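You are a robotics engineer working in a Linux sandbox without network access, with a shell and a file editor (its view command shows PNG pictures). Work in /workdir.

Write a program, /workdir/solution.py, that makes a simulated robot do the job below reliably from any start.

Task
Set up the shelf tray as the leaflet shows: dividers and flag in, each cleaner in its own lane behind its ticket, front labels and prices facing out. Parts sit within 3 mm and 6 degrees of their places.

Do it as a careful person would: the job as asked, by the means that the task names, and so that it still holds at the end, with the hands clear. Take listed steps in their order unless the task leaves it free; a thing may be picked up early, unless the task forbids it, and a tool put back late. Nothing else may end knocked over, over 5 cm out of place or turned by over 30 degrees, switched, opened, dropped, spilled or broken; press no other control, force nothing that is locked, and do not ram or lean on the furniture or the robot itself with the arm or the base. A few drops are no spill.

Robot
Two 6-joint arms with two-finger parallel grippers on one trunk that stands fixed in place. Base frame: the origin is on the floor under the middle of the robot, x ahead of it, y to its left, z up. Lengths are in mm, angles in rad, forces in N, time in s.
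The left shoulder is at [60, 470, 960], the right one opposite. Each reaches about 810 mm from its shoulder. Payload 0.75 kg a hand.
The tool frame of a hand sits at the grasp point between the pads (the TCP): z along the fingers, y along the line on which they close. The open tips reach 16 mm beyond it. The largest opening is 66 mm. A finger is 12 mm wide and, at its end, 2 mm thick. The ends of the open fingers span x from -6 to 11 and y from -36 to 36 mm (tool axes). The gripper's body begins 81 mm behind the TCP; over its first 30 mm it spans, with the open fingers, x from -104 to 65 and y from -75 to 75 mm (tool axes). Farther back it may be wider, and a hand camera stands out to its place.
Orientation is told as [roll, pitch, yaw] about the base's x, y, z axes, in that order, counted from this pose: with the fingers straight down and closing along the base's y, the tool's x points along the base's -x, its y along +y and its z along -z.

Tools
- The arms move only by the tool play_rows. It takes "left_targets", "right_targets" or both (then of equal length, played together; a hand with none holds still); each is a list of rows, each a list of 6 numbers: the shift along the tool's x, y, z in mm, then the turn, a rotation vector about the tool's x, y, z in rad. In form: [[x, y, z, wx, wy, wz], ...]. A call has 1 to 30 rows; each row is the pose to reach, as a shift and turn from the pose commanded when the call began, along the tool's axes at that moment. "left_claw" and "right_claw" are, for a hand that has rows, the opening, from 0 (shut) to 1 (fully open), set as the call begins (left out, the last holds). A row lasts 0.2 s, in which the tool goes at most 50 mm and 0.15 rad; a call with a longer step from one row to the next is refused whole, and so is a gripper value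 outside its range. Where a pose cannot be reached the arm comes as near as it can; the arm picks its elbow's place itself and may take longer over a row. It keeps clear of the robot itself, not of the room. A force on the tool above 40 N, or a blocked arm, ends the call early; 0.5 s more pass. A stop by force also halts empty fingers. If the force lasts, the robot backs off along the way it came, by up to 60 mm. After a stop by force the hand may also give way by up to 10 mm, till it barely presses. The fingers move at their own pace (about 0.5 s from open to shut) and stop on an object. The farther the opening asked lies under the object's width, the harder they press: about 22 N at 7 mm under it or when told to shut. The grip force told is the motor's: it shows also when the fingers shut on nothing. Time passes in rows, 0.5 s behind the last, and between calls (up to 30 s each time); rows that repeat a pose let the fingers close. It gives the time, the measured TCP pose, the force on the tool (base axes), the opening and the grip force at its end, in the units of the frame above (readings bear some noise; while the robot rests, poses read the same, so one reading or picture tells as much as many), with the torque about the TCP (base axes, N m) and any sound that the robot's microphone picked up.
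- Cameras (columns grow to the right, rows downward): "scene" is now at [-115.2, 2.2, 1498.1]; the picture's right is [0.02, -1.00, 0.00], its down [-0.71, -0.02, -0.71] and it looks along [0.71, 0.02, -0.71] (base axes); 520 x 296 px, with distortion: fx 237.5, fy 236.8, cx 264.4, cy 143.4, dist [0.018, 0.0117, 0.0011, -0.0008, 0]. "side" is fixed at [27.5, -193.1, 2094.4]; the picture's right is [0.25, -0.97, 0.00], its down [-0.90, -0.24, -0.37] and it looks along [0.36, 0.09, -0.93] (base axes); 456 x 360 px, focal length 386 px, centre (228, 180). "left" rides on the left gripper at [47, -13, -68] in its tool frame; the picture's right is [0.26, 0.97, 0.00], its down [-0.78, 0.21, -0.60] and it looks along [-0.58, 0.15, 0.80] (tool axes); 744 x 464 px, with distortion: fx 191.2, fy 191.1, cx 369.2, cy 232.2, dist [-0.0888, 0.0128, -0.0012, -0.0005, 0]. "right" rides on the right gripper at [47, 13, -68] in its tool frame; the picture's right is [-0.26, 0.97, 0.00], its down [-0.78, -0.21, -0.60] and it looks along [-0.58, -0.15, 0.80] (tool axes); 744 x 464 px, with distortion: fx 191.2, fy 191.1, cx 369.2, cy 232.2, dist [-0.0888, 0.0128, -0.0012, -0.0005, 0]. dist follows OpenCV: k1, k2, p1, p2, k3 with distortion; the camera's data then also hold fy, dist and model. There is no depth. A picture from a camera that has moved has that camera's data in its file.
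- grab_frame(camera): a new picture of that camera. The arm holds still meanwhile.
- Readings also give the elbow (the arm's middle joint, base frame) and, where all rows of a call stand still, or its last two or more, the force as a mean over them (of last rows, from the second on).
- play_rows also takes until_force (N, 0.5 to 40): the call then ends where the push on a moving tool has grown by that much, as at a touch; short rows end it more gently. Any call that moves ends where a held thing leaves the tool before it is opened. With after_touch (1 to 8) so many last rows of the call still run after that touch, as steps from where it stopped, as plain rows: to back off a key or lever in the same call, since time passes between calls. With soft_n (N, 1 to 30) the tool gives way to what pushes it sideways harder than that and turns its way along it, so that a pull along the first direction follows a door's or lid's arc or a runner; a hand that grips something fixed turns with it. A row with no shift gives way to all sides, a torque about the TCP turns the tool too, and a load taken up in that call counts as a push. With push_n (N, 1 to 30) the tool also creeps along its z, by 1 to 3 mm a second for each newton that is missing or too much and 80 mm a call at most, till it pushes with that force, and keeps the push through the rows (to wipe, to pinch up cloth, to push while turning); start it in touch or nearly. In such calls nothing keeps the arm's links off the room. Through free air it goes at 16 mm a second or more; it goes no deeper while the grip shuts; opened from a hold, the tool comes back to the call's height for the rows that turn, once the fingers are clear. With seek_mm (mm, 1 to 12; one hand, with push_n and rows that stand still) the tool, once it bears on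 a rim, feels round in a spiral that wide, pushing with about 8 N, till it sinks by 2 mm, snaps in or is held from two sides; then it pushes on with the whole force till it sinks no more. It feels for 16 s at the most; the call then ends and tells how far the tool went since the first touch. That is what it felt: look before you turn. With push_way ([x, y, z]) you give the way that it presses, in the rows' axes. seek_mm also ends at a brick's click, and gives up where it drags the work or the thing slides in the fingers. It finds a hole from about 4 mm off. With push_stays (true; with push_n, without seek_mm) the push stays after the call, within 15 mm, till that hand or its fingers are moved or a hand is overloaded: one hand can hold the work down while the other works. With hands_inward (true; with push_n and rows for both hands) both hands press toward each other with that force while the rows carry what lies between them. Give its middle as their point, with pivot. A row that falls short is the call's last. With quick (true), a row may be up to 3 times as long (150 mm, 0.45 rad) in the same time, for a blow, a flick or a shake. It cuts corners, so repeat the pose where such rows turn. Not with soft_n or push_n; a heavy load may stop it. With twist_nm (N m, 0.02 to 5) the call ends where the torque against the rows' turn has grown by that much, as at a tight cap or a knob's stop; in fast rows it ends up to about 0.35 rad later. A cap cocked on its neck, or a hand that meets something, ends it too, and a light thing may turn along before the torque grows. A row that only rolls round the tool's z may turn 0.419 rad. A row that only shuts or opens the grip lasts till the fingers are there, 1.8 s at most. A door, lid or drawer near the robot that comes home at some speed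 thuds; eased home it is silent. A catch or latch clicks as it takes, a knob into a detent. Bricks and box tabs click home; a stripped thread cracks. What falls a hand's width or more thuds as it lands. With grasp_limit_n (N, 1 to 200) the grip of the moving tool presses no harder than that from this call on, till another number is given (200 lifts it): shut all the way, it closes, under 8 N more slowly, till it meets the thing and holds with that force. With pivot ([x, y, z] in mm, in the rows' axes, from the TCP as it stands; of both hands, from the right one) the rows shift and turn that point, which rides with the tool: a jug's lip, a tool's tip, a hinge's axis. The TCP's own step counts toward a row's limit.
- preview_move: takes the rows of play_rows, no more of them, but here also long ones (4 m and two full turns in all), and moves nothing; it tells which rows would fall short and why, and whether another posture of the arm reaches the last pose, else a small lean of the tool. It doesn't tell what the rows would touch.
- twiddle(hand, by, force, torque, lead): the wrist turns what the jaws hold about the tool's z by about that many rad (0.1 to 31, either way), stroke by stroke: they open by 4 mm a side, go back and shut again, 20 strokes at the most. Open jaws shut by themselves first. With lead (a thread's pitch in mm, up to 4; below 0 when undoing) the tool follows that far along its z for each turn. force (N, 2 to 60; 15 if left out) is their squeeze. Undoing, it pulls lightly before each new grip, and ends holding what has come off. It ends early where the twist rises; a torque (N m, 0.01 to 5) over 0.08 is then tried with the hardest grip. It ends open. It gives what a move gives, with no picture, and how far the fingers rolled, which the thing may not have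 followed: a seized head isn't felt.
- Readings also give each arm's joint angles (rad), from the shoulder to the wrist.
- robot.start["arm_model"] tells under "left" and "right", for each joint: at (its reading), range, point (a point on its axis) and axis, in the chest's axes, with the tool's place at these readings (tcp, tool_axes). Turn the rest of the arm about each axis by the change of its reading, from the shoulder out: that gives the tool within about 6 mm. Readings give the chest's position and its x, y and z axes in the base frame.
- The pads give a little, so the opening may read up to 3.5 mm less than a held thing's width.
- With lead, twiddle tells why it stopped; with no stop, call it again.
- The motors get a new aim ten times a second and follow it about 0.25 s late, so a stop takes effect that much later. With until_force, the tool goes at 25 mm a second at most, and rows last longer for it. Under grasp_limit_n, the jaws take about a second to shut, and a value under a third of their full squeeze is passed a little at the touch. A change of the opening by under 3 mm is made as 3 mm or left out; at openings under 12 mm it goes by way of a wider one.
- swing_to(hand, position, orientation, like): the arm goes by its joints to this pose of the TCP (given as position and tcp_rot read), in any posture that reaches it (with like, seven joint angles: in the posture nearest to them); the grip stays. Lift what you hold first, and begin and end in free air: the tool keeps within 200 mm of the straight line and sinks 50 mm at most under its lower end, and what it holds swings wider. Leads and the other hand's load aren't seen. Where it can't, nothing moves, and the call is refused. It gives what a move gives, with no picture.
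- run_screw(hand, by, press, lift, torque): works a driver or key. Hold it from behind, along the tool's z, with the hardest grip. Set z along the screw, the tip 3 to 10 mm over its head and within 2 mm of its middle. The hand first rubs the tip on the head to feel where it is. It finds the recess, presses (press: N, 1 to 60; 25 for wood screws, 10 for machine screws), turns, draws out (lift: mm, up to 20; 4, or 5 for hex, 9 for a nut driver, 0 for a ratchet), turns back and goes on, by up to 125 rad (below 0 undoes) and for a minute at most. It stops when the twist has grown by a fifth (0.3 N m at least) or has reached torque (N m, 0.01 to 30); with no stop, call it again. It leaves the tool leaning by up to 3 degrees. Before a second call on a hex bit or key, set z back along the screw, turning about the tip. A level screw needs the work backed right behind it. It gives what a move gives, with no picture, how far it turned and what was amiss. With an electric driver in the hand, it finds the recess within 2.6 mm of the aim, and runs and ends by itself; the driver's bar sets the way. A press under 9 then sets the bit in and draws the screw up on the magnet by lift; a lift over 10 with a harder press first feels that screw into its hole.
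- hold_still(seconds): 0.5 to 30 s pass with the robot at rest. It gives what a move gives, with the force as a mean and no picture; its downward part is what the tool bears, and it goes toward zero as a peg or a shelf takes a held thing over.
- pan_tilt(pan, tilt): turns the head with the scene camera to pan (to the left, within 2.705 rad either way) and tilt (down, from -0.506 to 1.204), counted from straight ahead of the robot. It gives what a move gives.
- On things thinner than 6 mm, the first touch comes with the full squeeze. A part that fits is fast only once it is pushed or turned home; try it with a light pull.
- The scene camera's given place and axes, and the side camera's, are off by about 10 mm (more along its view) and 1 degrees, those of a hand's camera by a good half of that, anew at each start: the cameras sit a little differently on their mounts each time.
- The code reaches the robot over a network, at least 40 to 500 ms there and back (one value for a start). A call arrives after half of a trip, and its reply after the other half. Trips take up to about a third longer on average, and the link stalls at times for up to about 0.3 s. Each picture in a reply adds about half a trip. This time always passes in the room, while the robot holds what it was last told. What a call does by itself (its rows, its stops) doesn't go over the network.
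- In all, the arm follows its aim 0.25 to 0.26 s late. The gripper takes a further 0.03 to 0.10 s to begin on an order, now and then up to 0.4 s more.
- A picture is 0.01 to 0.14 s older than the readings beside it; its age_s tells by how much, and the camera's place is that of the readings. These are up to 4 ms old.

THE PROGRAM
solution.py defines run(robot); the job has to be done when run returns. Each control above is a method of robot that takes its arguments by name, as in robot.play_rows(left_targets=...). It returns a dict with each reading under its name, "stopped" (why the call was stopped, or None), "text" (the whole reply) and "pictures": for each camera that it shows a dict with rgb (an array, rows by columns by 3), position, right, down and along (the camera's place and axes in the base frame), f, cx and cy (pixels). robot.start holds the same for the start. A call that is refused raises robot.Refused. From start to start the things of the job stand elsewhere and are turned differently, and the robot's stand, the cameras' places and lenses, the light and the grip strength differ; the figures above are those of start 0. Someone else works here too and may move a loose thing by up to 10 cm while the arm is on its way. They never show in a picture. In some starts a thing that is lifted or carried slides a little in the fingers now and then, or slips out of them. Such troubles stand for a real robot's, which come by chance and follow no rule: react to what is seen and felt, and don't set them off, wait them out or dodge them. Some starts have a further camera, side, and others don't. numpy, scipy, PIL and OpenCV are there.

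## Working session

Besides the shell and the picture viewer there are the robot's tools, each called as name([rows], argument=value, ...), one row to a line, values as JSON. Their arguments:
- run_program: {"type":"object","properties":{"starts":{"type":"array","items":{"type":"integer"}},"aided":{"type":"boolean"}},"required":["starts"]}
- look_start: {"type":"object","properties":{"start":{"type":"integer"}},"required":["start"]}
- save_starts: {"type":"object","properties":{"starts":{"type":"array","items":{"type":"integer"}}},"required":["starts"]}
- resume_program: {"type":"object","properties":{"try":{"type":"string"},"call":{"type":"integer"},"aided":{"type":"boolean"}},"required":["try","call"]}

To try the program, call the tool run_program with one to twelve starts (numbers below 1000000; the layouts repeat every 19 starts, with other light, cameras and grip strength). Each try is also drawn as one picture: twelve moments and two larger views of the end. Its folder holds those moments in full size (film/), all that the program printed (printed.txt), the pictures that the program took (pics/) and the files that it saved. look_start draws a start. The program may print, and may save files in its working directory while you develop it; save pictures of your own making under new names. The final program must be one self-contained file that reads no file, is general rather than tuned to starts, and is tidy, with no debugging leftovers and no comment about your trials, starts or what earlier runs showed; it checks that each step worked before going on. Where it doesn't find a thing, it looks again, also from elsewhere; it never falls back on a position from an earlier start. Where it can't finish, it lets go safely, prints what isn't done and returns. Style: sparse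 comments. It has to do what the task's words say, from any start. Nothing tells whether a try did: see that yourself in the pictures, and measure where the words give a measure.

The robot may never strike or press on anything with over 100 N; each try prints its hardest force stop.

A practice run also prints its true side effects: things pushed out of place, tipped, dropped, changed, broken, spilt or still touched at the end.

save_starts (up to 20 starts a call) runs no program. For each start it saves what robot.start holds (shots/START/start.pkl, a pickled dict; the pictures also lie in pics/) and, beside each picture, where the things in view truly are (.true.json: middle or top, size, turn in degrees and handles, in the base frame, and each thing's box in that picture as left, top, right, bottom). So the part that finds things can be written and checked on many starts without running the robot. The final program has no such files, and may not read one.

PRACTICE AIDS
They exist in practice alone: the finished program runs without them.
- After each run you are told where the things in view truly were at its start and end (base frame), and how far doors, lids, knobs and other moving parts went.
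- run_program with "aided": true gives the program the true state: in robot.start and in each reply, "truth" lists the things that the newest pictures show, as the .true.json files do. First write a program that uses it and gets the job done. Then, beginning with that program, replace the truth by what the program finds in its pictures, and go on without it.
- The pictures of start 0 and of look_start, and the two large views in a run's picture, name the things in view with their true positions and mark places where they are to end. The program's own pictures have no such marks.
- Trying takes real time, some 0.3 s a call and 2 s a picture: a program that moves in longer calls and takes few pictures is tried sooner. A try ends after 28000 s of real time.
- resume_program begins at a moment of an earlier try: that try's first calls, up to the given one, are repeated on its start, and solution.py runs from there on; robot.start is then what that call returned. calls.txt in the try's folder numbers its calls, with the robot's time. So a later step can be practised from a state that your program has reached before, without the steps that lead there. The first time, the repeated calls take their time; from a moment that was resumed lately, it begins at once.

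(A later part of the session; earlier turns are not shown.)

```bash
cd /workdir && cat src/c_*.py src/d_*.py; cat dev/trace.py
```

```text
# ---------------------------------------------------------------- the things (x ahead, y left, origin under the middle)

TABLE_Z = 876.
TABLE, GREY, PALE, SLATE, SHADE = (65, 72, 82), (120, 125, 128), (185, 188, 190), (80, 90, 102), (30, 33, 38)
WHITE, BLACK, CARD, TAN, UNSEEN = (145, 147, 146), (36, 36, 38), (135, 100, 70), (142, 126, 100), (np.nan,) * 3
SLOTS, LANES = (79.2, 7.2, -95.), (121.3, 43.2, -43.7, -129.)
POCKET_X, SOCKET_X, FLOOR_Z, FRONT_Z, BACK_Z, SOCKET_Z = -80.6, 82., 12., 28., 40., 47.7
DIVIDER_SEATS, TICKET_SEATS = [(-50, y) for y in (-118, -158, -198)], [(x, y) for x in (-60, -105) for y in (10, -61)]


def tray_pieces():
    pieces = [box((-90.6, 90.6), (-167.1, 167.1), (3.5, FLOOR_Z), GREY),
              box((-74, -61.8), (-161.6, 161.6), (FLOOR_Z, FRONT_Z + .3), SLATE),
              box((62.6, 74.2), (-161.6, 161.6), (FLOOR_Z, BACK_Z), SLATE),
              box((SOCKET_X - 5.8, SOCKET_X + 5.8), (-9.4, 9.4), (FLOOR_Z, SOCKET_Z), SLATE),
              box((SOCKET_X - 3, SOCKET_X + 2.2), (-6.6, 6.6), (40, SOCKET_Z + .1), SHADE)]
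    for s in (-1, 1):
        pieces += [box((-74.3, 74.3), (161.6 * s, 165.4 * s), (FLOOR_Z, 56.8), GREY),
                   box((-74.3, 74.3), (161.6 * s, 165.4 * s), (56.8, 57), PALE)]
    for y in LANES:
        pieces += [box((-85.5, -74), (y - 32.9, y + 32.9), (FLOOR_Z, FRONT_Z - .4), SLATE),
                   box((POCKET_X - 2.7, POCKET_X + 2.5), (y - 30.5, y + 30.5), (20, FRONT_Z - .3), SHADE)]
    for y in SLOTS:
        pieces += [box((-71.5, -61.7), (y - 2.7, y + 2.7), (FLOOR_Z, FRONT_Z + .4), SHADE),
                   box((62.5, 70.5), (y - 2.7, y + 2.7), (FLOOR_Z, BACK_Z + .1), SHADE)]
    return pieces


def holder_pieces():
    return ([box((-123.6, 25), (-218, 46.4), (0, 8), BLACK), box((-5, 5), (-9.5, 9.5), (8, 41), BLACK)]
            + [box((x - 73.3, x + 73.3), (y - 4.2, y + 4.2), (8, 25.5), BLACK) for x, y in DIVIDER_SEATS]
            + [box((x - 4.2, x + 4.2), (y - 33, y + 33), (8, 24.5), BLACK) for x, y in TICKET_SEATS])


def carton_pieces():
    return ([box((-89.7, 89.7), (-174.7, 174.7), (0, 4), (85, 62, 45))]
            + [box((s * 89.7, s * 87), (-174.7, 174.7), (0, 36), CARD) for s in (-1, 1)]
            + [box((-89.7, 89.7), (s * 174.7, s * 172), (0, 36), CARD) for s in (-1, 1)])


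def divider_pieces():
    rims = [((-71, 71), (64.8, 65)), ((-71, -70.8), (0, 64.8)), ((70.8, 71), (0, 64.8))]
    return [box((-70.8, 70.8), (-2, 2), (0, 64.8), WHITE)] + [box(x, (-2, 2), z, PALE) for x, z in rims]


def ticket_pieces(colour):
    return [box((-2, 2), (-30, 30), (0, 50), colour), box((-2.2, -2), (-27.2, 27.2), (20.7, 45.4), (170, 170, 165))]


def flag_pieces():
    return [box((-3, 3), (-6.3, 6.3), (0, 179), (175, 177, 176)), box((-2, 2), (-44, 44), (179, 235), (190, 40, 35))]


def spout(ends):
    """A cone between two rings, each given as height, y, radius and its tilt toward -y."""
    return np.vstack([ring(0, r, r, 0, 2, 16) @ turn(0, rad(tilt)).T + (0, y, z) for z, y, r, tilt in ends]), TAN


def bottle_pieces(kind):
    rows, (low, high, wide, narrow, y) = kind['rows'], kind['cap']
    body, cap, label = kind['colours']
    pieces = loft(rows, body) + loft([(low, wide, wide, y, 2), (high, narrow, narrow, y, 2)], cap)
    return pieces + [sticker(rows, side, *place, label) for side, place in zip((-1, 1), kind['labels'])] + kind['more']


# rows: height, half depth, half width, y of the middle, squareness; cap: from, to, radii, y; places: back, front, aside
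CLEANERS = {
    'toilet cleaner': dict(
        rows=[(0, 13.3, 27.4, 0, 3.3), (5, 18.1, 31.1, 0, 3.2), (40, 18.2, 32.8, -.1, 3.7), (86.3, 16.3, 32.8, 1.2, 3.5),
              (94.6, 16.8, 29.7, 4.4, 3), (115.5, 14.3, 18.2, 16.7, 2.5), (128.1, 12.1, 11.9, 17.8, 2.1)],
        cap=(128.8, 139.4, 12.4, 11.6, 16.5), labels=[((-15.2, 27.8), (11.9, 94)), ((-14.9, 27.4), (12.5, 91))],
        colours=[(28, 55, 59), TAN, (76, 102, 80)], places=(21.4, -33.6, -.7),
        more=[spout([(139.4, 16.5, 9.8, 0), (147.1, 11.5, 6.9, 35)]), spout([(147.1, 11.5, 4.4, 35), (156, 5.3, 3.4, 35)])]),
    'bathroom cleaner': dict(
        rows=[(0, 12, 22.7, 0, 3.4), (5, 16.3, 27, 0, 3.2), (20, 16.6, 26.8, 0, 2.9), (68.7, 16.3, 24.3, 0, 3),
              (120.1, 16.5, 26.5, 0, 3.4), (140.7, 16.5, 27.1, 0, 2.9), (148.1, 15.2, 21.5, 0, 2.4), (153.5, 11.6, 11.6, 0, 2)],
        cap=(154.2, 178.8, 13.2, 11.7, 0), labels=[((-19.1, 19.3), (29.9, 119.2)), ((-18.4, 19.4), (31.1, 117.2))],
        colours=[(185, 125, 18), (78, 50, 42), (145, 162, 80)], places=(21.3, -33.7, 0), more=[]),
    'floor cleaner': dict(
        rows=[(0, 14.8, 32.6, 0, 4.2), (6, 20.1, 37.9, 0, 4), (20, 21.5, 43, -.2, 4.1), (139.2, 21.2, 42.8, -.1, 4.3),
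              (153.5, 19.8, 36.4, 2.7, 3.5), (161.3, 16.8, 26.1, 4.3, 2.4), (165.6, 12, 12.6, 3.7, 2.1)],
        cap=(166.4, 185.9, 11.8, 11, 3.7), labels=[((-12.2, 36), (22.7, 124.1)), ((-11.7, 35.2), (25.1, 122.2))],
        colours=[(155, 146, 188), (70, 105, 38), (165, 162, 135)], places=(24.2, -32.8, .3), more=[]),
    'bleach': dict(
        rows=[(z, r, r, 0, 2) for z, r in ((0, 18.9), (3, 23.4), (9, 25.7), (69.9, 26.1), (74, 25.3), (80.4, 22.3), (84.2, 21.1),
                                           (99.6, 25.7), (116.5, 24.6), (125.3, 20.7), (132.2, 15.4), (137.2, 9.7))],
        cap=(137.9, 151.9, 11, 10.5, 0), labels=[], colours=[(125, 168, 145), (38, 38, 42), None], places=(30.7, -29.8, 0),
        more=loft([(z, 26.3, 26.3, 0, 2) for z in (18.2, 62.3)], (160, 157, 145)))}
# Label artwork: half of the bearings that it spans, heights, ground colour, marks (bearings, heights, colour)
PRINT = {
    'toilet cleaner': (60, (12, 92), (11, 40, 46), [
        (132, 206, 10, 93, (62, 85, 64)), (144, 198, 68, 87, (102, 107, 90)), (142, 198, 34, 50, (33, 53, 44)),
        (132, 206, 22, 33, (57, 46, 34)), (336, 406, 11, 91, (70, 87, 70)), (345, 397, 22, 40, (108, 107, 109))]),
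    'bathroom cleaner': (33, (34, 116), (130, 137, 66), [
        (158, 203, 91, 112, (188, 164, 85)), (145, 214, 67, 82, (102, 102, 51)), (152, 208, 41, 48, (110, 112, 56)),
        (338, 384, 109, 114, (109, 109, 58)), (330, 392, 43, 62, (159, 157, 151)), (328, 392, 33, 41, (110, 111, 54))]),
    'floor cleaner': (50, (26, 122), (148, 138, 160), [
        (136, 196, 24, 124, (155, 148, 128)), (144, 188, 97, 119, (119, 107, 102)), (152, 180, 55, 80, (101, 115, 66)),
        (199, 221, 46, 118, (75, 70, 80)), (320, 344, 46, 118, (75, 70, 80)), (346, 404, 25, 122, (148, 141, 125))]),
    'bleach': (90, (19, 61), (148, 142, 132), [
        (0, 360, 20, 21.5, (70, 75, 62)), (0, 360, 57.5, 59, (70, 75, 62)), (136, 224, 44.5, 50.5, (80, 87, 72)),
        (151, 208, 32, 38, (120, 103, 76)), (165, 194, 24.5, 27.5, (100, 104, 90)), (274, 307, 24, 54, (126, 123, 112)),
        (318, 352, 36, 45, (98, 101, 91)), (368, 421, 27, 52, (152, 148, 152)), (372, 414, 33, 48, (88, 87, 90)),
        (72, 128, 24, 42, (129, 126, 116)), (75, 125, 48, 52, (96, 99, 87))])}
TICKETS = {'teal': (20, 85, 90), 'yellow': (215, 160, 25), 'purple': (135, 100, 195), 'green': (110, 185, 130)}


def finger_pieces(s):
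    def section(z, x, y):
        return box(x, (y[0] * s, y[1] * s), (z,), None)[0]

    tip = [section(16, (-1.2, 8.2), (0, 2)), section(-27, (17.1,), (3.4, 19.8)), section(-47, (-23.7,), (6.1, 20))]
    root = [section(-25, (-12, 16.8), (5, 19)), section(-41, (-17, 22), (6.5, 32)),
            section(-53, (-24, 22), (6.5, 33)), section(-76, (-20, 22), (7, 28))]
    return [(np.vstack(tip), BLACK), (np.vstack(root), UNSEEN)]


def hand_pieces(inset=0):
    return [box(*(np.add(span, (inset, -inset)) for span in spans), UNSEEN) for spans in (
        [(-30, 30), (-75, 75), (-111, -78)], [(-104, -20), (-25, 25), (-135, -81)], [(20, 65), (-30, 30), (-111, -81)],
        [(35, 60), (-26, 26), (-81, -60)], [(-32, 32), (-35, 35), (-200, -111)])]


# ---------------------------------------------------------------- filter

class Belief:
    """Joint covariance of the small errors of all nodes."""

    def __init__(self):
        self.P, self.nodes = np.zeros((0, 0)), []

    def add(self, node, sd):
        n = len(self.P)
        self.P = np.pad(self.P, (0, len(sd)))
        self.P[n:, n:] = np.diag(np.square(sd))
        self.nodes.append(node)
        return slice(n, len(self.P))

    def save(self):
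        return [node.state for node in self.nodes]

    def load(self, states, change=None):
        for node, state in zip(self.nodes, states):
            node.state = state
            if change is not None:
                node.nudge(change[node.part])

    def snapshot(self):
        return self.save(), self.P.copy()

    def restore(self, snapshot):
        self.load(snapshot[0])
        self.P = snapshot[1].copy()

    def absorb(self, J, H, b):
        """Takes in a measurement of J x with information H and gradient b."""
        G = self.P @ J.T @ inv(np.eye(len(J)) + H @ J @ self.P @ J.T)
        self.load(self.save(), G @ b)
        self.P = self.P - G @ H @ J @ self.P
        self.P = (self.P + self.P.T) / 2


class Node:
    """A frame with an uncertain pose on its parent."""

    def __init__(self, belief, parent, T, sd):
        self.belief, self.parent, self.state = belief, parent, T
        self.part = belief.add(self, sd) if belief else None

    def pose(self):
        return self.parent.pose() @ self.state if self.parent else self.state

    def jacobian(self):
        J = self.parent.jacobian() if self.parent else np.zeros((6, len(self.belief.P)))
        J[:, self.part] += adjoint(self.pose())
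        return J

    def against(self, other):
        """Jacobian of this node's pose relative to another, in its own axes."""
        return adjoint(inv(self.pose())) @ (self.jacobian() - (other.jacobian() if other else 0))

    def doubt(self, other):
        J = self.against(other)
        return J @ self.belief.P @ J.T

    def nudge(self, x):
        self.state = self.state @ step(x)

    def loosen(self, sd, axes=np.eye(4)):
        A = adjoint(axes) * sd
        self.belief.P[self.part, self.part] += A @ A.T

    def reset(self, parent, T, sd=0, axes=np.eye(4)):
        self.parent, self.state = parent, T
        self.belief.P[self.part] = self.belief.P[:, self.part] = 0
        self.loosen(sd, axes)

    def pass_to(self, parent):
        A = np.eye(len(self.belief.P))
        A[self.part] = self.against(parent)
        self.belief.P = A @ self.belief.P @ A.T
        self.state, self.parent = (inv(parent.pose()) if parent else np.eye(4)) @ self.pose(), parent

    def pin(self, T, sd, axes=np.eye(4)):
        """Takes in that the pose on the parent is T, to within sd."""
        H = np.diag(1 / np.square(sd))
        self.belief.absorb(adjoint(inv(axes)) @ self.against(self.parent), H, H @ unstep(inv(self.state @ axes) @ T @ axes))


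class Body(Node):
    def __init__(self, belief, name, shape, parent=None, T=np.eye(4), sd=np.zeros(6)):
        super().__init__(belief, parent, T, sd)
        self.name, self.shape = name, shape

    @property
    def need(self):
        """The share of its outline that has to show in a picture; less for things of little contrast."""
        return {'holder': .4, 'carton': .4, 'toilet cleaner': .4, 'flag': .35, 'teal ticket': .3}.get(self.name, .5)


# ================================================================ development trace
import pickle as _pk, time as _time, traceback as _tb
np.set_printoptions(precision=1, suppress=True, linewidth=200)
_F = open('trace.txt', 'w')
_L = open('log.pkl', 'wb')
class _S: n = 0; calls = 0; pics = 0; truth = None; t = 0; job = None; log = []; snaps = []; force = 0
def say(*a): print(f'[{_S.calls} p{_S.pics} {_S.t:.0f}s]', *a, file=_F, flush=True)
class Spy:
    def __init__(s, robot): s.r, s.start, s.Refused = robot, robot.start, robot.Refused; _S.truth = robot.start.get('truth')
    def __getattr__(s, name):
        def call(**a):
            rep = getattr(s.r, name)(**a); _S.calls += 1; _S.t = rep.get('time_s', _S.t)
            if rep.get('truth'): _S.truth = rep['truth']
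            _S.last = rep; _S.n += 1
            _pk.dump(('log', (name, a, {k: {c: {x: y for x, y in p.items() if x != 'rgb'} for c, p in v.items()} if k == 'pictures' else v for k, v in rep.items() if k != 'text'})), _L); _L.flush()
            odd = {k: v for k, v in rep.items() if k in ('heard',) or 'reach' in k or k == 'stopped' and v}
            if odd: say('   !!', odd)
            if _S.t > 2700: raise RuntimeError('cap')
            return rep
        return call
def _d(T): z = T[:3, 2]; return f'{T[:3,3].round()} az{np.degrees(np.arctan2(z[1],z[0])):.0f} t{np.degrees(np.arccos(np.clip(-z[2],-1,1))):.0f}{"u" if T[2,0]<1e-6 else "T"}'
def _off(A, B): d = unstep(inv(A) @ B); return np.r_[d[:3], np.degrees(d[3:])].round(1)
def _true(b):
    key = dict(tray='tray', divider='divider', flag='flag').get(b.name, b.name.split()[0])
    c = [t for t in _S.truth or [] if key in t['name']]
    if not c or b.name in ('holder', 'carton'): return ''
    m = put(b.pose(), b.shape.middle); t = min(c, key=lambda t: norm(t['centre'] - m))
    return f"true-bel {np.r_[t['centre'][:2] - put(b.pose(), b.shape.middle * (0, 0, 1))[:2], t['foot_top_z'][0] - b.pose()[2, 3], np.degrees(wrap(rad(t['yaw'] + 90) - heading(b.pose())))]}"
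def _sd(b, o): s = np.sqrt(np.abs(np.diag(b.doubt(o)))); return np.r_[s[:3], np.degrees(s[3:])]
def _snap(j):
    N = j.belief.nodes; ix = lambda n: None if n is None else N.index(n)
    return dict(states=j.belief.save(), P=j.belief.P.astype(np.float32), parents=[ix(n.parent) for n in N], known=[ix(n) for n in j.known], tickets=[ix(n) for n in j.tickets],
                names=[getattr(n, 'name', None) for n in N], arms=[dict(q=a.q, gap=a.gap, bow=a.bow, aim=a.aim, held=ix(a.held), bias=a.bias) for a in j.arms],
                facing=[b.facing.copy() for b in j.bottles], call=_S.calls)
def _wrap(cls, name, after=None, before=None):
    f = getattr(cls, name)
    def g(s, *a, **k):
        if before: before(s, *a, **k)
        r = f(s, *a, **k)
        if after: after(s, r, *a, **k)
        return r
    setattr(cls, name, g)
def _shot(s, r, arm=None):
    r.n, r.who = _S.pics, arm.side[0].upper() if arm else 'S'; _S.pics += 1
    _pk.dump(('snap', {**_snap(s), 'lens': s.belief.nodes.index(r.camera), 'who': r.who, 'log': _S.n - 1}), _L)
_wrap(World, 'shoot', _shot)
_fit = fit
def fit(shot, node, bodies, need):
    was = inv(shot.camera.pose()) @ node.pose(); q = _fit(shot, node, bodies, need)
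    _S.qs.append(f"{getattr(shot,'who','')}{getattr(shot,'n','')}={q if q is None else round(q,2)}")
    if not getattr(_S, 'quiet', 0) and need < 2: say(f"    fit {_S.qs[-1]} {getattr(node,'name','mount')}", 'FAIL' if q is not None and q < need else '', _off(was, inv(shot.camera.pose()) @ node.pose()) if q and q >= need else '')
    return q
_S.qs = []
_restore = Belief.restore
def _rs(s, snap): _S.snaps.append(snap); _restore(s, snap)
Belief.restore = _rs
_snapshot = Belief.snapshot
def _sn(s): r = _snapshot(s); _S.made.append(r); return r
Belief.snapshot = _sn
_S.made = []
_match = World.match
def _m(s, shots, body):
    _S.quiet, _S.qs, _S.snaps, _S.made = 1, [], [], []; was = [inv(x.camera.pose()) @ body.pose() for x in shots]
    r = _match(s, shots, body); k = [x is _S.snaps[-1] for x in _S.made].index(True) - 1; n = len(shots); _S.quiet = 0
    say('    fit', body.name, ' '.join(_S.qs[:n]), *(['JUMP', ' '.join(_S.qs[k * n:k * n + n])] if k else []), '' if r or all('None' in q for q in _S.qs) else 'FAIL',
        _off(was[-1], inv(shots[-1].camera.pose()) @ body.pose()) if r else '', f'lead {lead(body.facing):.0f}' if body in s.bottles else '')
    _S.snaps, _S.made = [], []
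    return r
World.match = _m
def _hb(s, *a, **k): _S.quiet = 1
def _ha(s, r, shots, body, *a, **k): _S.quiet = 0; say('  hunt', body.name, r, body.pose()[:3, 3], round(np.degrees(heading(body.pose()))), 'lean', round(np.degrees(lean(body.pose()))), _true(body))
_wrap(World, 'hunt', _ha, _hb)
_wrap(Job, 'go', lambda s, r, arm, T, *a, **k: say('  go', arm.side, _d(T), 'ok' if r else 'NOGO', _off(T, arm.pose()), 'bow', arm.bow))
_wrap(Job, 'view', lambda s, r, arm, *a, **k: r or say('  NOVIEW'))
_wrap(Job, 'plan', lambda s, r, part, goal: say('PLAN', part.name, r[0].side, _d(part.pose() @ part.grasps[r[1]]), '>', _d(r[2].pose() @ part.grasps[r[1]]), 'goal' if r[2] is goal else f'stand {r[2].anchor.name} {r[2].T[:2,3]}', _true(part), '| tray', _true(s.tray)))
_wrap(Job, 'pick', lambda s, r, arm, part, *a: say(' pick', r, 'gap', arm.gap))
_wrap(Arm, 'grip', lambda s, r, o: say('   grip', s.side, o, '->', s.gap))
def _ins(s, r, arm, part, anchor):
    p = _S.place = getattr(_S, 'place', None) or Place(anchor, np.eye(4)); say('   inspect', r, 'vs place', _off(p.pose(), part.pose()), 'sd', _sd(part, anchor), 'gap', arm.gap, _true(part), '| tray', _true(s.tray))
_wrap(Job, 'inspect', _ins)
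_wrap(Job, 'carry', None, lambda s, arm, part, place, *a: setattr(_S, 'place', place))
_wrap(Job, 'choose', lambda s, r, *a: (setattr(_S, 'place', r), say(' CHOOSE', r.anchor.name, r.T[:2, 3], r.final)))
for _k in ('stand', 'insert'): _wrap(Job, _k, lambda s, r, *a: say(' lower', r))
_wrap(Job, 'hang', lambda s, r, arm, place, h, *a, **k: h < 3 and say('       foot', place.miss(arm.held).mean(0)))
_wrap(Job, 'release', lambda s, r, arm, part, place: say(' RELEASED', part.name, _off(place.pose(), part.pose()), _true(part), '| tray', _true(s.tray)))
_wrap(Job, 'review', lambda s, r: say('REVIEW', [p.name for p in r], '\n'.join([''] + [f'      end {p.name} {_off(g.pose(), p.pose())} {_true(p)}' for p, g in s.done.items()]), '| tray', _true(s.tray)), lambda s: say('REVIEWING'))
_wrap(Job, 'let_go', None, lambda s, arm: say(' LETGO'))
_wrap(Job, 'find', None, lambda s, part, *a: say(' FIND', part.name))
_wrap(Job, 'recover', None, lambda s, arm, part: say(' SLIPPED', part.name, part.pose()[:3, 3]))
_wrap(Job, 'tour', lambda s, r, *a: say('  tour', bool(r)))
_wrap(Job, 'find_bottles', lambda s, r, *a: (setattr(_S, 'quiet', 0), say('  bottles', r)))
_wrap(Job, 'overview', None, lambda s, *a: say(' OVERVIEW', [b.name for b in a]))
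_wrap(Job, 'name_tickets', lambda s, r, shots: say('  tickets', r, [t.state[:2, 3].round() for t in s.tickets]))
def _gl(s, r, T, speed=8, touching=False):
    rep = _S.last
    say('     glide', s.side[0], '' if r else 'SHORT', T[:3, 3], 'miss', s.pose()[:3, 3] - T[:3, 3], _off(T, s.pose())[3:], 'F', np.array(rep.get(s.side + '_wrist_force', [0.])), 'T' * touching)
_wrap(Arm, 'glide', _gl)
_init = Job.__init__
def _new(s, robot): _init(s, robot); _S.job = s
Job.__init__ = _new
_run = run
def run(robot):
    t0 = _time.process_time(); _pk.dump(('start', robot.start), _L)
    try:
        _run(Spy(robot))
    except Exception:
        say(_tb.format_exc()); print(_tb.format_exc()[-600:])
    finally:
        j = _S.job
        say('END cpu', round(_time.process_time() - t0), [(a.side, np.degrees(a.state[:6]), a.state[6:9], a.camera.state[:3, 3], np.degrees(a.bias)) for a in j.arms])
        if _S.truth: say('TRUTH', _S.truth)
        _L.close()
```

```bash
cd /workdir && cat src/g_*.py src/e_*.py
```

```text
# ---------------------------------------------------------------- arms

OPEN, PINCH, WANDER, SEATED = 66., np.array([3.5, 0, 8]), spread(.8, .25), spread((.3, .3, .1), .4)
DROOP, DRAG = rad([0, 1.21, .95, 2.3, .77, 0]), rad([0, .7, .44, .7, .34, 0])
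FINGERS, HAND = {s: Shape(finger_pieces(s)) for s in (-1, 1)}, Shape(hand_pieces())
INSET = 7
FINGER_SKIN, HAND_CORE = {s: shape.skin(9) for s, shape in FINGERS.items()}, Shape(hand_pieces(INSET)).skin(13)
BALLS = np.array([(0, 0, -5, 38), (0, 35, -45, 35), (0, -35, -45, 35), (0, 50, -93, 42), (0, -50, -93, 42),
                  (45, 0, -85, 35), (-70, 0, -108, 48), (0, 0, -150, 45)], float)


class Stuck(Exception):
    """The job cannot go on."""


class Slipped(Exception):
    """A held thing has left the fingers."""


def reading(reply, side):
    roll, pitch, yaw = reply[side + '_tcp_rot']
    return frame(reply[side + '_position'], turn(2, yaw) @ turn(1, pitch) @ turn(0, roll) @ DOWN)


def finger_skin(gap):
    return np.vstack([P + (0, s * gap / 2, 0) for s, P in FINGER_SKIN.items()])


def strides(T):
    """Length of each step of a path of poses, with a turn counted at 300 mm a radian."""
    D = np.diff(T, axis=-3)
    return np.maximum(norm(D[..., :3, 3]), 212 * np.sqrt((D[..., :3, :3] ** 2).sum((-1, -2))))


class Arm(Node):
    """The true tool frame: the motors' reading with offsets of the joints and the tool, and a wander that fades."""

    def __init__(self, belief, robot, side):
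        super().__init__(belief, None, np.zeros(18), np.r_[rad([1.3, 1.1, 1.1, 2.5, 1.6, 3]), spread((2, 2, 2.5), .3), WANDER])
        self.robot, self.side, self.held, self.calibrated, self.memo = robot, side, None, False, (None, None, None)
        self.note(robot.start)
        self.aim, self.bias, self.twin = self.q, np.zeros(6), None
        mount = inv(reading(robot.start, side)) @ told_pose(robot.start['pictures'][side])
        self.camera = Node(belief, self, mount, spread((5, 4.5, 10), .5))

    def note(self, reply):
        self.bow, self.gap = -1 if reply[self.side + '_joint angles'][5] < 0 else 1, reply[self.side + '_finger_gap']
        self.q, self.reply = joints(self.side, reading(reply, self.side), self.bow), reply

    def rest(self):
        """Commands a pose that holds the arm where it is now, so that later rows start from a known one."""
        self.aim, aim = self.q, self.q + self.lag(self.q[None])[0][0]
        T = chain(self.side, aim)[-1]
        R = T[:3, :3] @ DOWN
        orientation = np.arctan2([R[2, 1], -R[2, 0], R[1, 0]], [R[2, 2], norm(R[:2, 0]), R[0, 0]])
        with contextlib.suppress(self.robot.Refused):
            self.note(self.robot.swing_to(hand=self.side, position=T[:3, 3].tolist(), orientation=orientation.tolist(),
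                                          like=[float(angle) for angle in self.reply[self.side + '_joint angles']]))
            self.aim = aim

    def offset(self):
        return step(self.state[6:12] + self.state[12:])

    def tool(self, q):
        return chain(self.side, q + self.state[:6])[-1] @ self.offset()

    def angles(self, T, bow=None):
        return joints(self.side, T @ inv(self.offset()), self.bow if bow is None else bow) - self.state[:6]

    def pose(self):
        if self.memo[0] is not self.state or self.memo[1] is not self.q:
            self.memo = self.state, self.q, self.tool(self.q)
        return self.memo[2]

    def jacobian(self):
        J, own = np.zeros((6, len(self.belief.P))), adjoint(self.pose())
        screws = [adjoint(T)[:, 3 + axis] for T, axis in zip(chain(self.side, self.q + self.state[:6]), AXES)]
        J[:, self.part] = np.hstack([np.transpose(screws), own, own])
        return J

    def nudge(self, x):
        self.state = self.state + x

    def fade(self, travel):
        keep, i = np.exp(-travel / 300), np.arange(self.part.stop - 6, self.part.stop)
        P = self.belief.P
        P[i] *= keep
        P[:, i] *= keep
        P[i, i] += (1 - keep ** 2) * WANDER ** 2
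        self.state = self.state * np.r_[np.ones(12), np.full(6, keep)]

    def balls(self, q):
        """Centres and radii of balls that cover the arm and what it holds."""
        frames, own = chain(self.side, q + self.state[:6]), BALLS
        if self.held:
            own = np.vstack([own, np.c_[put(self.held.state, self.held.balls[:, :3]), self.held.balls[:, 3]]])
        links = [put(frames[k], np.outer(np.linspace(.2, 1, 5), LINKS[k])) for k in (2, 1)]
        return np.concatenate([put(frames[-1], own[:, :3])] + links, -2), np.r_[own[:, 3], np.full(10, 45.)]

    def spacing(self, Q, others):
        """How far the arm in the postures Q is from some sets of balls."""
        centres, radii = self.balls(Q)
        return np.min([(norm(centres[..., None, :] - there) - radii[:, None] - size).min((-1, -2)) for there, size in others], 0)

    def fingers(self, parent, T):
        return [Body(None, 'finger', shape, parent, T @ frame((0, s * self.gap / 2, 0))) for s, shape in FINGERS.items()]

    def send(self, aims, **options):
        start = inv(chain(self.side, self.aim)[-1])
        options[self.side + '_targets'] = [unstep(start @ T).tolist() for T in chain(self.side, aims)[-1]]
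        reply = self.robot.play_rows(**options)
        self.note(reply)
        self.twin.note(reply)
        whole = not reply['stopped'] and not any('out of reach' in key for key in reply)
        self.aim = aims[-1]
        if not whole:
            self.rest()
        if any(arm.held and arm.gap < .45 * arm.held.width for arm in (self, self.twin)):
            raise Slipped
        return whole

    def grip(self, opening):
        """Moves the fingers, with the joints aimed where their friction holds them best."""
        self.send(np.tile(self.q + self.lag(self.q[None])[0], (3, 1)), **{self.side + '_claw': float(opening) / OPEN})

    def lag(self, Q):
        """Middle and half width of the band in which weight and friction let each joint trail its aim."""
        frames, masses = chain(self.side, Q), {2: .8, 3: .6, 6: 1.45 if self.held and self.held.kind == 'bottle' else 1}
        load = np.transpose([sum(m * (np.cross(UP, frames[k][:, :3, 3] - T[:, :3, 3]) * T[:, :3, axis]).sum(1)
                                 for k, m in masses.items() if k > j) for j, (T, axis) in enumerate(zip(frames, AXES))]) / 1000
        return self.bias - DROOP * load, rad(.14) + DRAG * np.abs(load)

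    def follow(self, Q, speed, touching=False, **options):
        """Follows closely spaced joint angles at speeds in mm a row, leading each joint by its lag."""
        Q, aims = np.vstack([self.q, Q]), [self.aim]
        middle, half = self.lag(Q)
        side = np.clip((self.aim - self.q - middle[0]) / half[0], -1, 1)
        for k in range(1, len(Q)):
            side = np.clip(side + 25 * (Q[k] - Q[k - 1]) / half[k], -1, 1)
            aims.append(Q[k] + middle[k] + side * half[k])
        run = np.r_[0, np.cumsum(strides(chain(self.side, np.array(aims))[-1]) / speed + 1e-6)]
        calls = int(run[-1] / 23) + 1
        n = int(run[-1] / calls) + 3
        pace = np.cumsum(np.minimum(np.minimum(np.arange(1, n + 1), np.arange(n, 0, -1)), 3))
        whole = True
        for call in range(calls):
            waits = np.ones(0 if call < calls - 1 else 4 if np.max(speed) > 13 else 1)
            at = (call + np.r_[pace / pace[-1], waits]) * run[-1] / calls
            whole = whole and self.send(np.transpose([np.interp(at, run, a) for a in np.transpose(aims)]), **options)
        self.fade(strides(self.tool(Q)).sum() + 4)
        if whole and not touching:
            self.bias = self.bias + .15 * (np.abs(side) > .99) * np.clip(Q[-1] - self.q, -.01, .01)
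        return whole

    def line(self, start, end, n):
        d = unstep(inv(start) @ end)
        return self.angles(np.array([start @ step(d * t) for t in np.arange(1, n + 1) / n]))

    def glide(self, T, speed=8, touching=False):
        """Moves the tool straight to T, or as far as the joints allow."""
        Q = self.line(self.pose(), T, int(strides(np.array([self.pose(), T]))[0] / 3) + 6)
        fine = np.cumprod((slack(Q) > -.08) & (np.abs(np.diff(np.vstack([self.q, Q]), axis=0)).max(1) < .3)).astype(bool)
        return bool(fine.any()) and self.follow(Q[fine], speed, touching) and fine.all()


# ---------------------------------------------------------------- routes

class Room:
    """Distance to the nearest thing, up to 60 mm, on a grid. Each thing counts as solid down to the table."""
    CELL, LOW, SIZE = 4., np.array([100., -840, TABLE_Z]), np.array([170, 420, 100])

    def __init__(self, bodies):
        height = np.zeros(self.SIZE[:2], np.float32)
        hulls = [(put(body.pose(), P) - self.LOW) / self.CELL for body in bodies for P in body.shape.hulls]
        for P in sorted(hulls, key=lambda P: P[:, 2].max()):
            outline = cv2.convexHull(np.rint(P[:, 1::-1] * 16).astype(np.int32))
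            cv2.fillConvexPoly(height, outline, float(P[:, 2].max()), cv2.LINE_8, 4)
        flat = np.array([np.minimum(cv2.distanceTransform((height < level - .3).astype(np.uint8), cv2.DIST_L2, 3), 15) ** 2
                         for level in range(self.SIZE[2])], np.uint8).reshape(self.SIZE[2], -1)
        self.squares = flat.copy()
        for k in range(1, 15):
            np.minimum(self.squares[k:], np.minimum(flat[:-k], 255 - k * k) + np.uint8(k * k), out=self.squares[k:])

    def gaps(self, P):
        i = np.clip(((P - self.LOW) / self.CELL + .5).astype(np.int32), 0, self.SIZE - 1)
        return self.squares[i[..., 2], i[..., 0] * self.SIZE[1] + i[..., 1]]

    def clearance(self, arm, Q, points):
        """How far an arm in the postures Q, with the given points on its tool, is from things."""
        T = arm.tool(Q)
        groups = (put(T, HAND_CORE), INSET), (put(T, points), 0), (arm.balls(Q)[0][..., -10:-5, :], 30)
        return np.min([np.sqrt(self.gaps(P).min(-1), dtype=float) * self.CELL - radius for P, radius in groups], 0)


def level(arm, Q):
    """Postures with the same wrist points in which the held thing is upright."""
    T = arm.tool(Q)
    up = T[..., :3, :3] @ arm.held.state[:3, 2]
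    axis, cos = np.cross(up, UP), up[..., 2]
    K = np.cross(np.eye(3), axis[..., None, :])
    R = (np.eye(3) + K + K @ K / (1.001 + cos[..., None, None])) @ T[..., :3, :3]
    levelled = arm.angles(frame(T[..., :3, 3] + (R[..., 2] - T[..., :3, 2]) * LINKS[5, 2], R)) - Q
    t = np.linspace(0, 1, Q.shape[-2])[:, None]
    return Q + levelled - (1 - t) * levelled[..., :1, :] - t * levelled[..., -1:, :]


def route(arm, goal, bow, room, points):
    """Joint angles and speeds along a cheap way to a tool pose, with a leg up, aside and up at either end; else None."""
    def margins(Q):
        """Clearance, and whether it is enough: near an end, a little less than at that end will do."""
        T, gap, apart_ = arm.tool(Q), room.clearance(arm, Q, points), arm.spacing(Q, others)
        far = strides(np.stack(np.broadcast_arrays(T[..., None, :, :], arm.tool(ends)), -3))[..., 0]
        need = np.minimum(np.where(far < graze, tight, np.where(far < 220, np.maximum(tight, .5), 9)).min(-1), 9)
        return np.minimum(gap, apart_ - 10), (gap > need) & (apart_ > nearest)

    def price(Q):
        fine = (slack(Q, .2 if bow == arm.bow else 0).min(-1) > -.06) & (np.abs(np.diff(Q, axis=-2)).max((-1, -2)) < .5)
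        Q = np.nan_to_num(Q)
        gap, enough = margins(Q)
        risk = (np.maximum(32 - gap, 0) / 7) ** 2 + (arm.held.strain(Q) if arm.held else 0)
        cost = (strides(arm.tool(Q)) * (1 + risk[..., 1:])).sum(-1)
        return np.where(fine & enough.all(-1), cost, np.inf)

    def legs(T, bow, at_random):
        back = -unit(unit((T[:3, 3] - SHOULDER[arm.side]) * (1, 1, 0)) + (1, 0, 0))
        moves = [(up * UP, away * back, more * UP) for up, away, more in [
            (0, 0, 0), (25, 0, 0), (60, 0, 0), (110, 0, 0), (180, 0, 0), (0, 70, 0), (0, 140, 0), (25, 70, 0), (60, 70, 0),
            (110, 70, 0), (110, 140, 0), (180, 140, 0), (0, 70, 70), (12, 100, 130), (25, 140, 70), (60, 140, 110)]]
        if at_random:
            moves = [(120 * up ** 3 * UP, 200 * away * turn(2, 4 * (way - .5)) @ back, 200 * more * UP)
                     for up, away, way, more in RNG.random((90, 4))]
        Q = arm.angles(shifted(T, np.clip(np.arange(25)[:, None] / 8 - np.arange(3), 0, 1) @ np.array(moves)), bow)
        cost = price(Q)
        keep = np.flatnonzero(np.isfinite(cost))[:16]
        return Q[keep], cost[keep]

    def across(a, b, n):
        Q = a[:, None] + np.linspace(0, 1, n)[:, None] * (b - a)[:, None]
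        return level(arm, Q) if arm.held else Q

    def closely(Q):
        run = np.r_[0, np.cumsum(strides(arm.tool(Q)) + 1e-6)]
        Q = np.transpose([np.interp(np.linspace(0, run[-1], int(run[-1] / 3) + 7), run, q) for q in Q.T])
        gap, enough = margins(Q)
        speeds = np.interp(minimum_filter1d(gap, 15), (6, 36), (12, 24 if arm.held else 36))
        return (Q[1:], speeds[1:]) if enough.all() else None

    ends, others = np.array([arm.q, arm.angles(goal, bow)]), [arm.twin.balls(arm.twin.q)]
    if slack(ends[1]) < -.06 or arm.spacing(ends[1], others) < 5:
        return None
    tight, nearest = room.clearance(arm, ends, points) - 2.5, min(15, arm.spacing(ends, others).min() - 2.5)
    for attempt, graze in enumerate((15, 15, 15, 30, 30, 50)):
        (A, out), (B, home) = legs(arm.pose(), arm.bow, attempt % 3), legs(goal, bow, attempt % 3)
        i, j = (k.ravel() for k in np.indices((len(A), len(B))))
        bound = out[i] + home[j] + strides(arm.tool(np.stack([A[i, -1], B[j, -1]], 1)))[:, 0]
        best, way = np.inf, None
        for batch in np.array_split(np.argsort(bound), len(bound) // 16 + 1):
            if not len(batch) or bound[batch[0]] > best:
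                break
            middles = across(A[i[batch], -1], B[j[batch], -1], 40)
            costs = price(middles) + out[i[batch]] + home[j[batch]]
            for k in np.argsort(costs):
                checked = costs[k] < best and closely(np.vstack([A[i[batch[k]]], middles[k], B[j[batch[k]], ::-1]]))
                if checked:
                    best, way = costs[k], checked
        if way:
            return way
    return None


# ---------------------------------------------------------------- pictures

OPPONENT = np.array([[.33, .34, .33], [.8, -.8, 0], [.4, .4, -.8]], np.float32).T
SWELL = .25
Match = collections.namedtuple('Match', 'quality step information middle blur')


def tone(rgb):
    """Log brightness and two chromaticities."""
    v = rgb @ OPPONENT
    level = v[..., :1] + 14
    return np.concatenate([np.log(level), v[..., 1:] / level], -1)


def apart(seen, wanted, light=.42):
    width = .075 + .22 * norm(wanted[..., 1:])
    return (seen - wanted) / np.stack(np.broadcast_arrays(light, width, width), -1)


def unlike(seen, wanted):
    """Distance from a wanted tone, with room for shade."""
    return norm(apart(seen, wanted, np.where(seen[..., 0] < wanted[..., 0], .55, .4)))


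def told_pose(picture):
    U, _, V = np.linalg.svd(np.array([picture['right'], picture['down'], picture['along']], float).T)
    return frame(picture['position'], U @ V)


class Shot:
    def __init__(self, picture, camera, things):
        rgb = cv2.GaussianBlur(np.asarray(picture['rgb'], np.float32), (0, 0), .6)
        few = rgb[::4, ::4].reshape(-1, 3)
        level = few.mean(1)
        pale = few[(level >= np.percentile(level, 70)) & (np.ptp(few, axis=1) < .3 * level) & (few.max(1) < 250)]
        self.rgb = rgb * (130 / np.median(pale if len(pale) > 200 else few + 1, 0)).astype(np.float32)
        self.camera, self.things, self.hands = camera, things, []
        self.f = np.array([picture['f'], picture.get('fy', picture['f'])], float)
        self.centre = np.array([picture['cx'], picture['cy']], float)
        self.dist = np.array(picture.get('dist', np.zeros(5)), float)
        self.size = np.array(rgb.shape[1::-1])

    @property
    def bodies(self):
        return self.hands + self.things

    def pixel(self, P, T=None):
        C = put(inv(self.camera.pose() if T is None else T), P)
        z = np.maximum(C[..., 2], 1e-3)
        x, y = np.clip(C[..., 0] / z, -5, 5), np.clip(C[..., 1] / z, -5, 5)
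        r = x * x + y * y
        k1, k2, p1, p2, k3 = self.dist
        d = 1 + r * (k1 + r * (k2 + r * k3))
        uv = np.stack([x * d + 2 * p1 * x * y + p2 * (r + 2 * x * x), y * d + p1 * (r + 2 * y * y) + 2 * p2 * x * y], -1)
        return np.where(((C[..., 2] > 5) & (r < 16))[..., None], uv * self.f + self.centre, -1e3)

    def inside(self, uv, margin=4):
        return ((uv > margin) & (uv < self.size - 1 - margin)).all(-1)

    def read(self, uv, image=None):
        uv = uv.astype(np.float32)
        return cv2.remap(self.rgb if image is None else image, uv[..., 0], uv[..., 1], cv2.INTER_LINEAR,
                         borderMode=cv2.BORDER_REPLICATE)

    def blind(self):
        """The pixels that the hands cover."""
        mask = np.zeros(self.size[::-1], np.uint8)
        for uv in (self.pixel(put(body.pose(), P)) for body in self.hands for P in body.shape.hulls):
            if (uv[:, 0] > -999).sum() > 2:
                cv2.fillConvexPoly(mask, cv2.convexHull(uv[uv[:, 0] > -999].astype(np.int32)), 1)
        return mask

    def cast(self, P):
        """What the rays through the points P meet first: depth, index of the body, colour."""
        eye = self.camera.pose()[:3, 3]
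        rays = unit(P - eye)
        depth, hit, colour = np.full(len(P), np.inf), np.full(len(P), -1), np.tile(np.array(TABLE, float), (len(P), 1))
        for n, body in enumerate(self.bodies):
            T = body.pose()
            t, piece = body.shape.cast(put(inv(T), eye), rays @ T[:3, :3])
            first = t < depth
            depth[first], hit[first], colour[first] = t[first], n, body.shape.colours[piece[first]]
        return depth, hit, colour


class Outline:
    """Points on the visible outlines of some bodies, with what is expected on either side."""

    def __init__(self, shot, bodies, pitch, most=500):
        eye, parts = shot.camera.pose()[:3, 3], []
        for body in bodies:
            T = body.pose()
            local = put(inv(T), eye)
            k, A, B, out = body.shape.outline(local)
            run = np.r_[0, np.cumsum(norm(unit(A - local) - unit(B - local)) * shot.f[0] / pitch)]
            at = np.arange(.5, run[-1])
            i = np.searchsorted(run, at) - 1
            t = ((at - run[i]) / (run[i + 1] - run[i]))[:, None]
            parts.append((put(T, A[i] + t * (B - A)[i]), out[i] @ T[:3, :3].T, body.shape.colours[body.shape.owner[k[i]]],
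                          np.full(len(i), shot.bodies.index(body)), k[i], t))
        self.P, self.out, self.colour, self.body, self.edge, self.t = map(np.concatenate, zip(*parts))
        self.uv = shot.pixel(self.P)
        self.keep(shot.inside(self.uv) & np.isfinite(self.colour[:, 0]))
        J = np.stack([shot.pixel(self.P + .01 * e) - self.uv for e in np.eye(3)], -1) * 100
        along = unit(np.einsum('nij,nj->ni', J, np.cross(self.P - eye, self.out)))
        self.normal = along[:, ::-1] * [-1, 1]
        self.normal *= np.sign(np.einsum('ni,nij,nj->n', self.normal, J, self.out))[:, None]
        self.gain = np.einsum('ni,nij->nj', self.normal, J)
        aside = self.out * (1.3 / np.maximum(norm(self.gain), .05))[:, None]
        depth, hit, colour = (a.reshape(3, len(aside), *a.shape[1:])
                              for a in shot.cast(np.vstack([self.P - aside, self.P + aside, self.P + 3 * aside])))
        same = (hit == self.body) & (colour == self.colour).all(2)
        front = depth < norm(self.P - eye) - 5 * norm(aside) - 1
        covered = front[1] | front[2] & (hit[2] != self.body) | np.isnan(colour[1, :, 0])
        self.contrast, self.open = apart(tone(np.nan_to_num(colour[1])), tone(self.colour)), hit[1] < 0
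        self.keep(same[0] & ~same[1] & ~covered)
        self.keep(np.unique(np.linspace(0, len(self.P) - 1, min(most, len(self.P))).astype(int)))

    def keep(self, which):
        self.__dict__ = {name: value[which] for name, value in self.__dict__.items()}

    def rows(self, T):
        """Outward shift of each point, in pixels, for a small step of the frame T."""
        g = self.gain @ T[:3, :3]
        return np.hstack([g, np.cross(put(inv(T), self.P), g)])

    def evidence(self, shot, reach):
        """Offsets across the outline; edge strength at each, and how well the colours there agree."""
        d = np.arange(-reach, reach + .25, .5)
        line = self.uv[:, None] + d[:, None] * self.normal[:, None]
        side = (self.normal[:, ::-1] * [-1.3, 1.3])[:, None]
        profile = (shot.read(line) + shot.read(line + side) + shot.read(line - side)) / 3
        strength = 2 * norm(gaussian_filter1d(profile @ OPPONENT, 1.3, axis=1, order=1))
        seen, wanted = np.pad(tone(profile), ((0, 0), (3, 3), (0, 0)), 'edge'), tone(self.colour)[:, None].astype(np.float32)
        D, E = unlike(seen, wanted), apart(seen, wanted)
        agree = (unit(E[:, 6:] - E[:, :-6]) * unit(self.contrast)[:, None]).sum(2)
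        sure = np.clip(1.6 * norm(self.contrast) - .4, 0, 1)[:, None]
        gate = .6 * (1 - sure) + sure * np.clip(.2 + agree, 0, 1)
        gate = np.maximum(gate, self.open[:, None] * np.clip(.35 + .7 * (D[:, 6:] - D[:, :-6]), 0, 1))
        return d, strength, np.exp(-D[:, :-6] ** 2 / 6) * gate

    def match(self, shot, width):
        """Offset of the likeliest edge near each point, and the trust in it."""
        d, G, gate = self.evidence(shot, 2 * width + 3)
        worth = np.tanh(G / 6) ** 2 * gate
        peak = (G[:, 1:-1] >= G[:, :-2]) & (G[:, 1:-1] > G[:, 2:])
        score = (worth * G ** .3 * np.exp(-.5 * (d / (1.5 * width + .5)) ** 2))[:, 1:-1] * peak
        i, k = np.arange(len(G)), score.argmax(1) + 1
        a, b, c = G[i, k - 1], G[i, k], G[i, k + 1]
        return d[k] + .5 * np.clip(.5 * (a - c) / np.minimum(a - 2 * b + c, -1e-6), -1, 1), worth[i, k] * peak[i, k - 1]


def sweep(d, S, J, tries=1200):
    """Cross-entropy search for the x, standard normal beforehand, that maximises the mean of S_i(J_i x)."""
    mean, L, best = np.zeros(J.shape[1]), np.eye(J.shape[1]), np.zeros(J.shape[1])
    rows = np.arange(len(S)) * S.shape[1]
    for _ in range(8):
        w = max(np.sqrt(((J @ L) ** 2).sum(1).mean()) / 2.5, 1.2)
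        wide = gaussian_filter1d(maximum_filter1d(S, int(w) * 2 + 1, axis=1), w * .7, axis=1)
        wide[:, 0] = wide[:, -1] = wide.mean(1)
        X = mean + RNG.standard_normal((tries, len(mean))) @ L.T
        X[0] = best
        k = np.clip(((X @ J.T).astype(np.float32) - d[0]) * 2 + .5, 0, len(d) - 1).astype(np.int32)
        top = X[np.argsort(.003 * (X ** 2).sum(1) - wide.ravel()[k + rows].mean(1))[:tries // 25]]
        best, mean, L = top[0], top.mean(0), np.linalg.cholesky(1.3 * np.cov(top.T) + .03 * L @ L.T)
        if w == 1.2:
            break
    return mean


def settle(shot, node, bodies, before, G, L):
    """One descent from the present belief; None if too little is in view."""
    x, scale, blurs = np.zeros(6), 1., []
    for stage in ('sweep', 'sweep', 1.5, 1., .7):
        node.belief.load(before, G @ x)
        if stage == 'sweep' and blurs and blurs[0] < 3:
            continue
        outline = Outline(shot, bodies, 3, 260 if stage == 'sweep' else 600)
        if len(outline.P) < 14:
            return None
        A, gain = outline.rows(node.pose()) @ L, norm(outline.gain)
        if stage == 'sweep':
            blurs.append(np.percentile(norm(A), 90) * scale)
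            if blurs[-1] > 1.2:
                d, strength, gate = outline.evidence(shot, min(70, int(3 * blurs[-1]) + 4))
                x = x + scale * sweep(d, np.tanh(strength / 8) * gate, A * scale)
            scale = min(.35, 4 / blurs[-1] * scale)
            continue
        r, trust = outline.match(shot, stage)
        A, e = np.c_[A, SWELL * np.hypot(1, gain)], np.zeros(7)  # the last unknown is a swelling of the whole outline
        for _ in range(3):
            w = trust / (1 + ((r - A @ e) / (.6 * stage)) ** 2) ** 2 / (.5 + (.35 * gain) ** 2)
            H = (A.T * w) @ A
            e = np.linalg.solve(H + np.eye(7), A.T @ (w * r) - np.r_[x, 0])
        x, r = x + e[:6], r - A @ e
    H = H[:6, :6] - np.outer(H[:6, 6], H[:6, 6]) / (H[6, 6] + 1)
    expected = np.clip(norm(outline.contrast) - .4, .15, 1)
    met = np.minimum(1, 1.6 * trust) * (np.abs(r) < 1 + .2 * gain)
    return Match((expected * met).sum() / (expected.sum() + 2) * (x @ x < 45), x, H,
                 put(inv(node.pose()), outline.P.mean(0)), blurs[0])


def fit(shot, node, bodies, need):
    """Fits the outlines of bodies by moving node. Returns how well they match; None if they are out of view.

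    The filter takes the best of a few descents in, if the match is as good as needed.
    """
    belief, found = node.belief, []
    before, J = belief.save(), node.against(shot.camera)
    L = np.linalg.cholesky(J @ belief.P @ J.T + np.diag(spread(.01, .005) ** 2))
    for _ in range(4):
        new = settle(shot, node, bodies, before, belief.P @ J.T @ inv(L).T, L)
        if new is None:
            break
        again = found and norm(new.step - best.step) < .5
        found.append(new)
        best = max(found, key=lambda match: match.quality - .003 * match.step @ match.step)
        if again or new.blur < 3 or best.quality > .8:
            break
    belief.load(before)
    if not found:
        return None
    if best.quality >= need:
        floor = inv(L) @ adjoint(frame(best.middle)) * spread(.25, .12)
        soften = inv(np.eye(6) + best.information @ floor @ floor.T)
        belief.absorb(inv(L) @ J, soften @ best.information, soften @ (best.information + np.eye(6)) @ best.step)
    return best.quality
```

```bash
cd /workdir && ls runs | tail -30; cat tmp/flagt.py; cat dev/sc.py; cat tmp/e015.txt | head -3
```

```text
013_start36
013_start37
013_start42
013_start44
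013_start46
013_start47
014_start29
014_start30
014_start35
014_start37
014_start42
014_start44
014_start47
014_start48
014_start50
014_start52
014_start55
014_start58
015_start100
015_start102
015_start103
015_start108
015_start110
015_start111
015_start113
015_start95
015_start96
015_start97
015_start98
015_start99
exec(open('/workdir/dev/replay.py').read())
import re
np.set_printoptions(precision=1,suppress=True,linewidth=200)
name=sys.argv[1]; R=Run(name); j=R.job
L=open(f'/workdir/runs/{name}/trace.txt').read()
n0=int(re.findall(r' p(\d+) .*RELEASED flag',L)[-1])-2
plans=[(int(a),b) for a,b in re.findall(r' p(\d+) .*PLAN (\w+ ?\w* \w+)',L)]
for n in range(n0,len(R.snaps)):
    sh=R.shot(n); f=j.flag
    if f.parent is not j.tray: continue
    parts=[p for p in j.group(j.tray) if p in j.known and p is not f]
    q=fit(sh,j.tray,parts,.5)
    if not q or q<.5: continue
    f.reset(j.tray,upright(SOCKET_X,0,FLOOR_Z),spread(.3,(1.5,1.5,1)))
    q2=fit(sh,f,[f],.5)
    if q2 and q2>.5:
        sd=np.degrees(np.sqrt(np.diag(f.doubt(j.tray)))[3:5])
        if sd[1]<.7: print(n,[p for a,p in plans if a<=n][-1],round(q2,2),put(f.state,(0,0,117))[:2]-(SOCKET_X,0),sd)
# sc.py < lines "start: tray x y yaw; 3 dividers; 4 tickets; flag; bathB floorB bleachB toilB toilF bleachF bathF" (x y yaw each)
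import sys,numpy as np
L=(121.3,43.2,-43.7,-129.)
N='d1 d2 d3 teal yell purp gree flag bathB flooB bleaB toilB toilF bleaF bathF'.split()
G=np.array([(0,79.2),(0,7.2),(0,-95)]+[(-80.6,y) for y in L]+[(82,0),(20.5,L[1]),(24,L[2]),(30.5,L[3]),(21,L[0]),(-34,L[0]),(-30,L[3]),(-34.5,L[1])])
E=[]
for line in sys.stdin:
    if ':' not in line: continue
    k,r=line.split(':'); X=np.array(r.replace(';',' ').split(),float).reshape(-1,3); t,X=X[0],X[1:]
    a=np.radians(t[2]+90); c=t[:2].copy()
    for it in range(2):
        R=np.array([[np.cos(a),np.sin(a)],[-np.sin(a),np.cos(a)]]); e=(X[:,:2]-c)@R.T-G
        A=[[1.5,0,0],[0,1.5,0],[0,0,60]]; b=[*(1.5*R@(t[:2]-c)),60*(np.radians(t[2]+90)-a)]
        for g,x in zip(G[:7],e[:7]): A+=[[.7,0,-.7*g[1]],[0,.7,.7*g[0]]]; b+=list(.7*x)
        s=np.linalg.lstsq(np.array(A,float),np.array(b),rcond=None)[0]; c=c+R.T@s[:2]; a+=s[2]
    R=np.array([[np.cos(a),np.sin(a)],[-np.sin(a),np.cos(a)]]); e=(X[:,:2]-c)@R.T-G; d=np.linalg.norm(e,axis=1); y=X[:,2]-np.degrees(a)+90; E.append(np.c_[e,y])
    print(k,f'worst {d.max():.1f} mm {np.abs(y).max():.1f} deg',' '.join(f'{n}({x[0]:.1f},{x[1]:.1f};{w:.0f})' for n,x,w in zip(N,e,y) if np.linalg.norm(x)>1.8 or abs(w)>2.5))
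E=np.array(E); print(' '.join(f'{n}({m[0]:.1f},{m[1]:.1f};{m[2]:.1f})' for n,m in zip(N,E.mean(0))))
95: 494 -1 -87; 490 78 -87 494 6 -87 499 -95 -87; 407 116 -87 411 39 -87 416 -49 -87 420 -135 -87; 573 3 -87; 513 44 -87 520 -43 -87 531 -129 -87 509 122 -87 455 120 -86 471 -131 -86 457 41 -87
96: 501 55 -91; 503 134 -91 502 63 -91 501 -40 -91; 422 177 -91 421 99 -91 420 12 -91 420 -73 -91; 584 54 -91; 522 99 -91 525 12 -91 530 -74 -91 523 176 -90 468 177 -90 469 -74 -89 467 99 -89
97: 450 142 -90; 451 222 -90 450 149 -90 450 47 -90; 369 263 -90 370 185 -90 370 98 -90 370 13 -90; 532 142 -91; 469 186 -90 473 98 -90 480 13 -89 471 265 -90 416 263 -90 419 14 -89 415 186 -90
```

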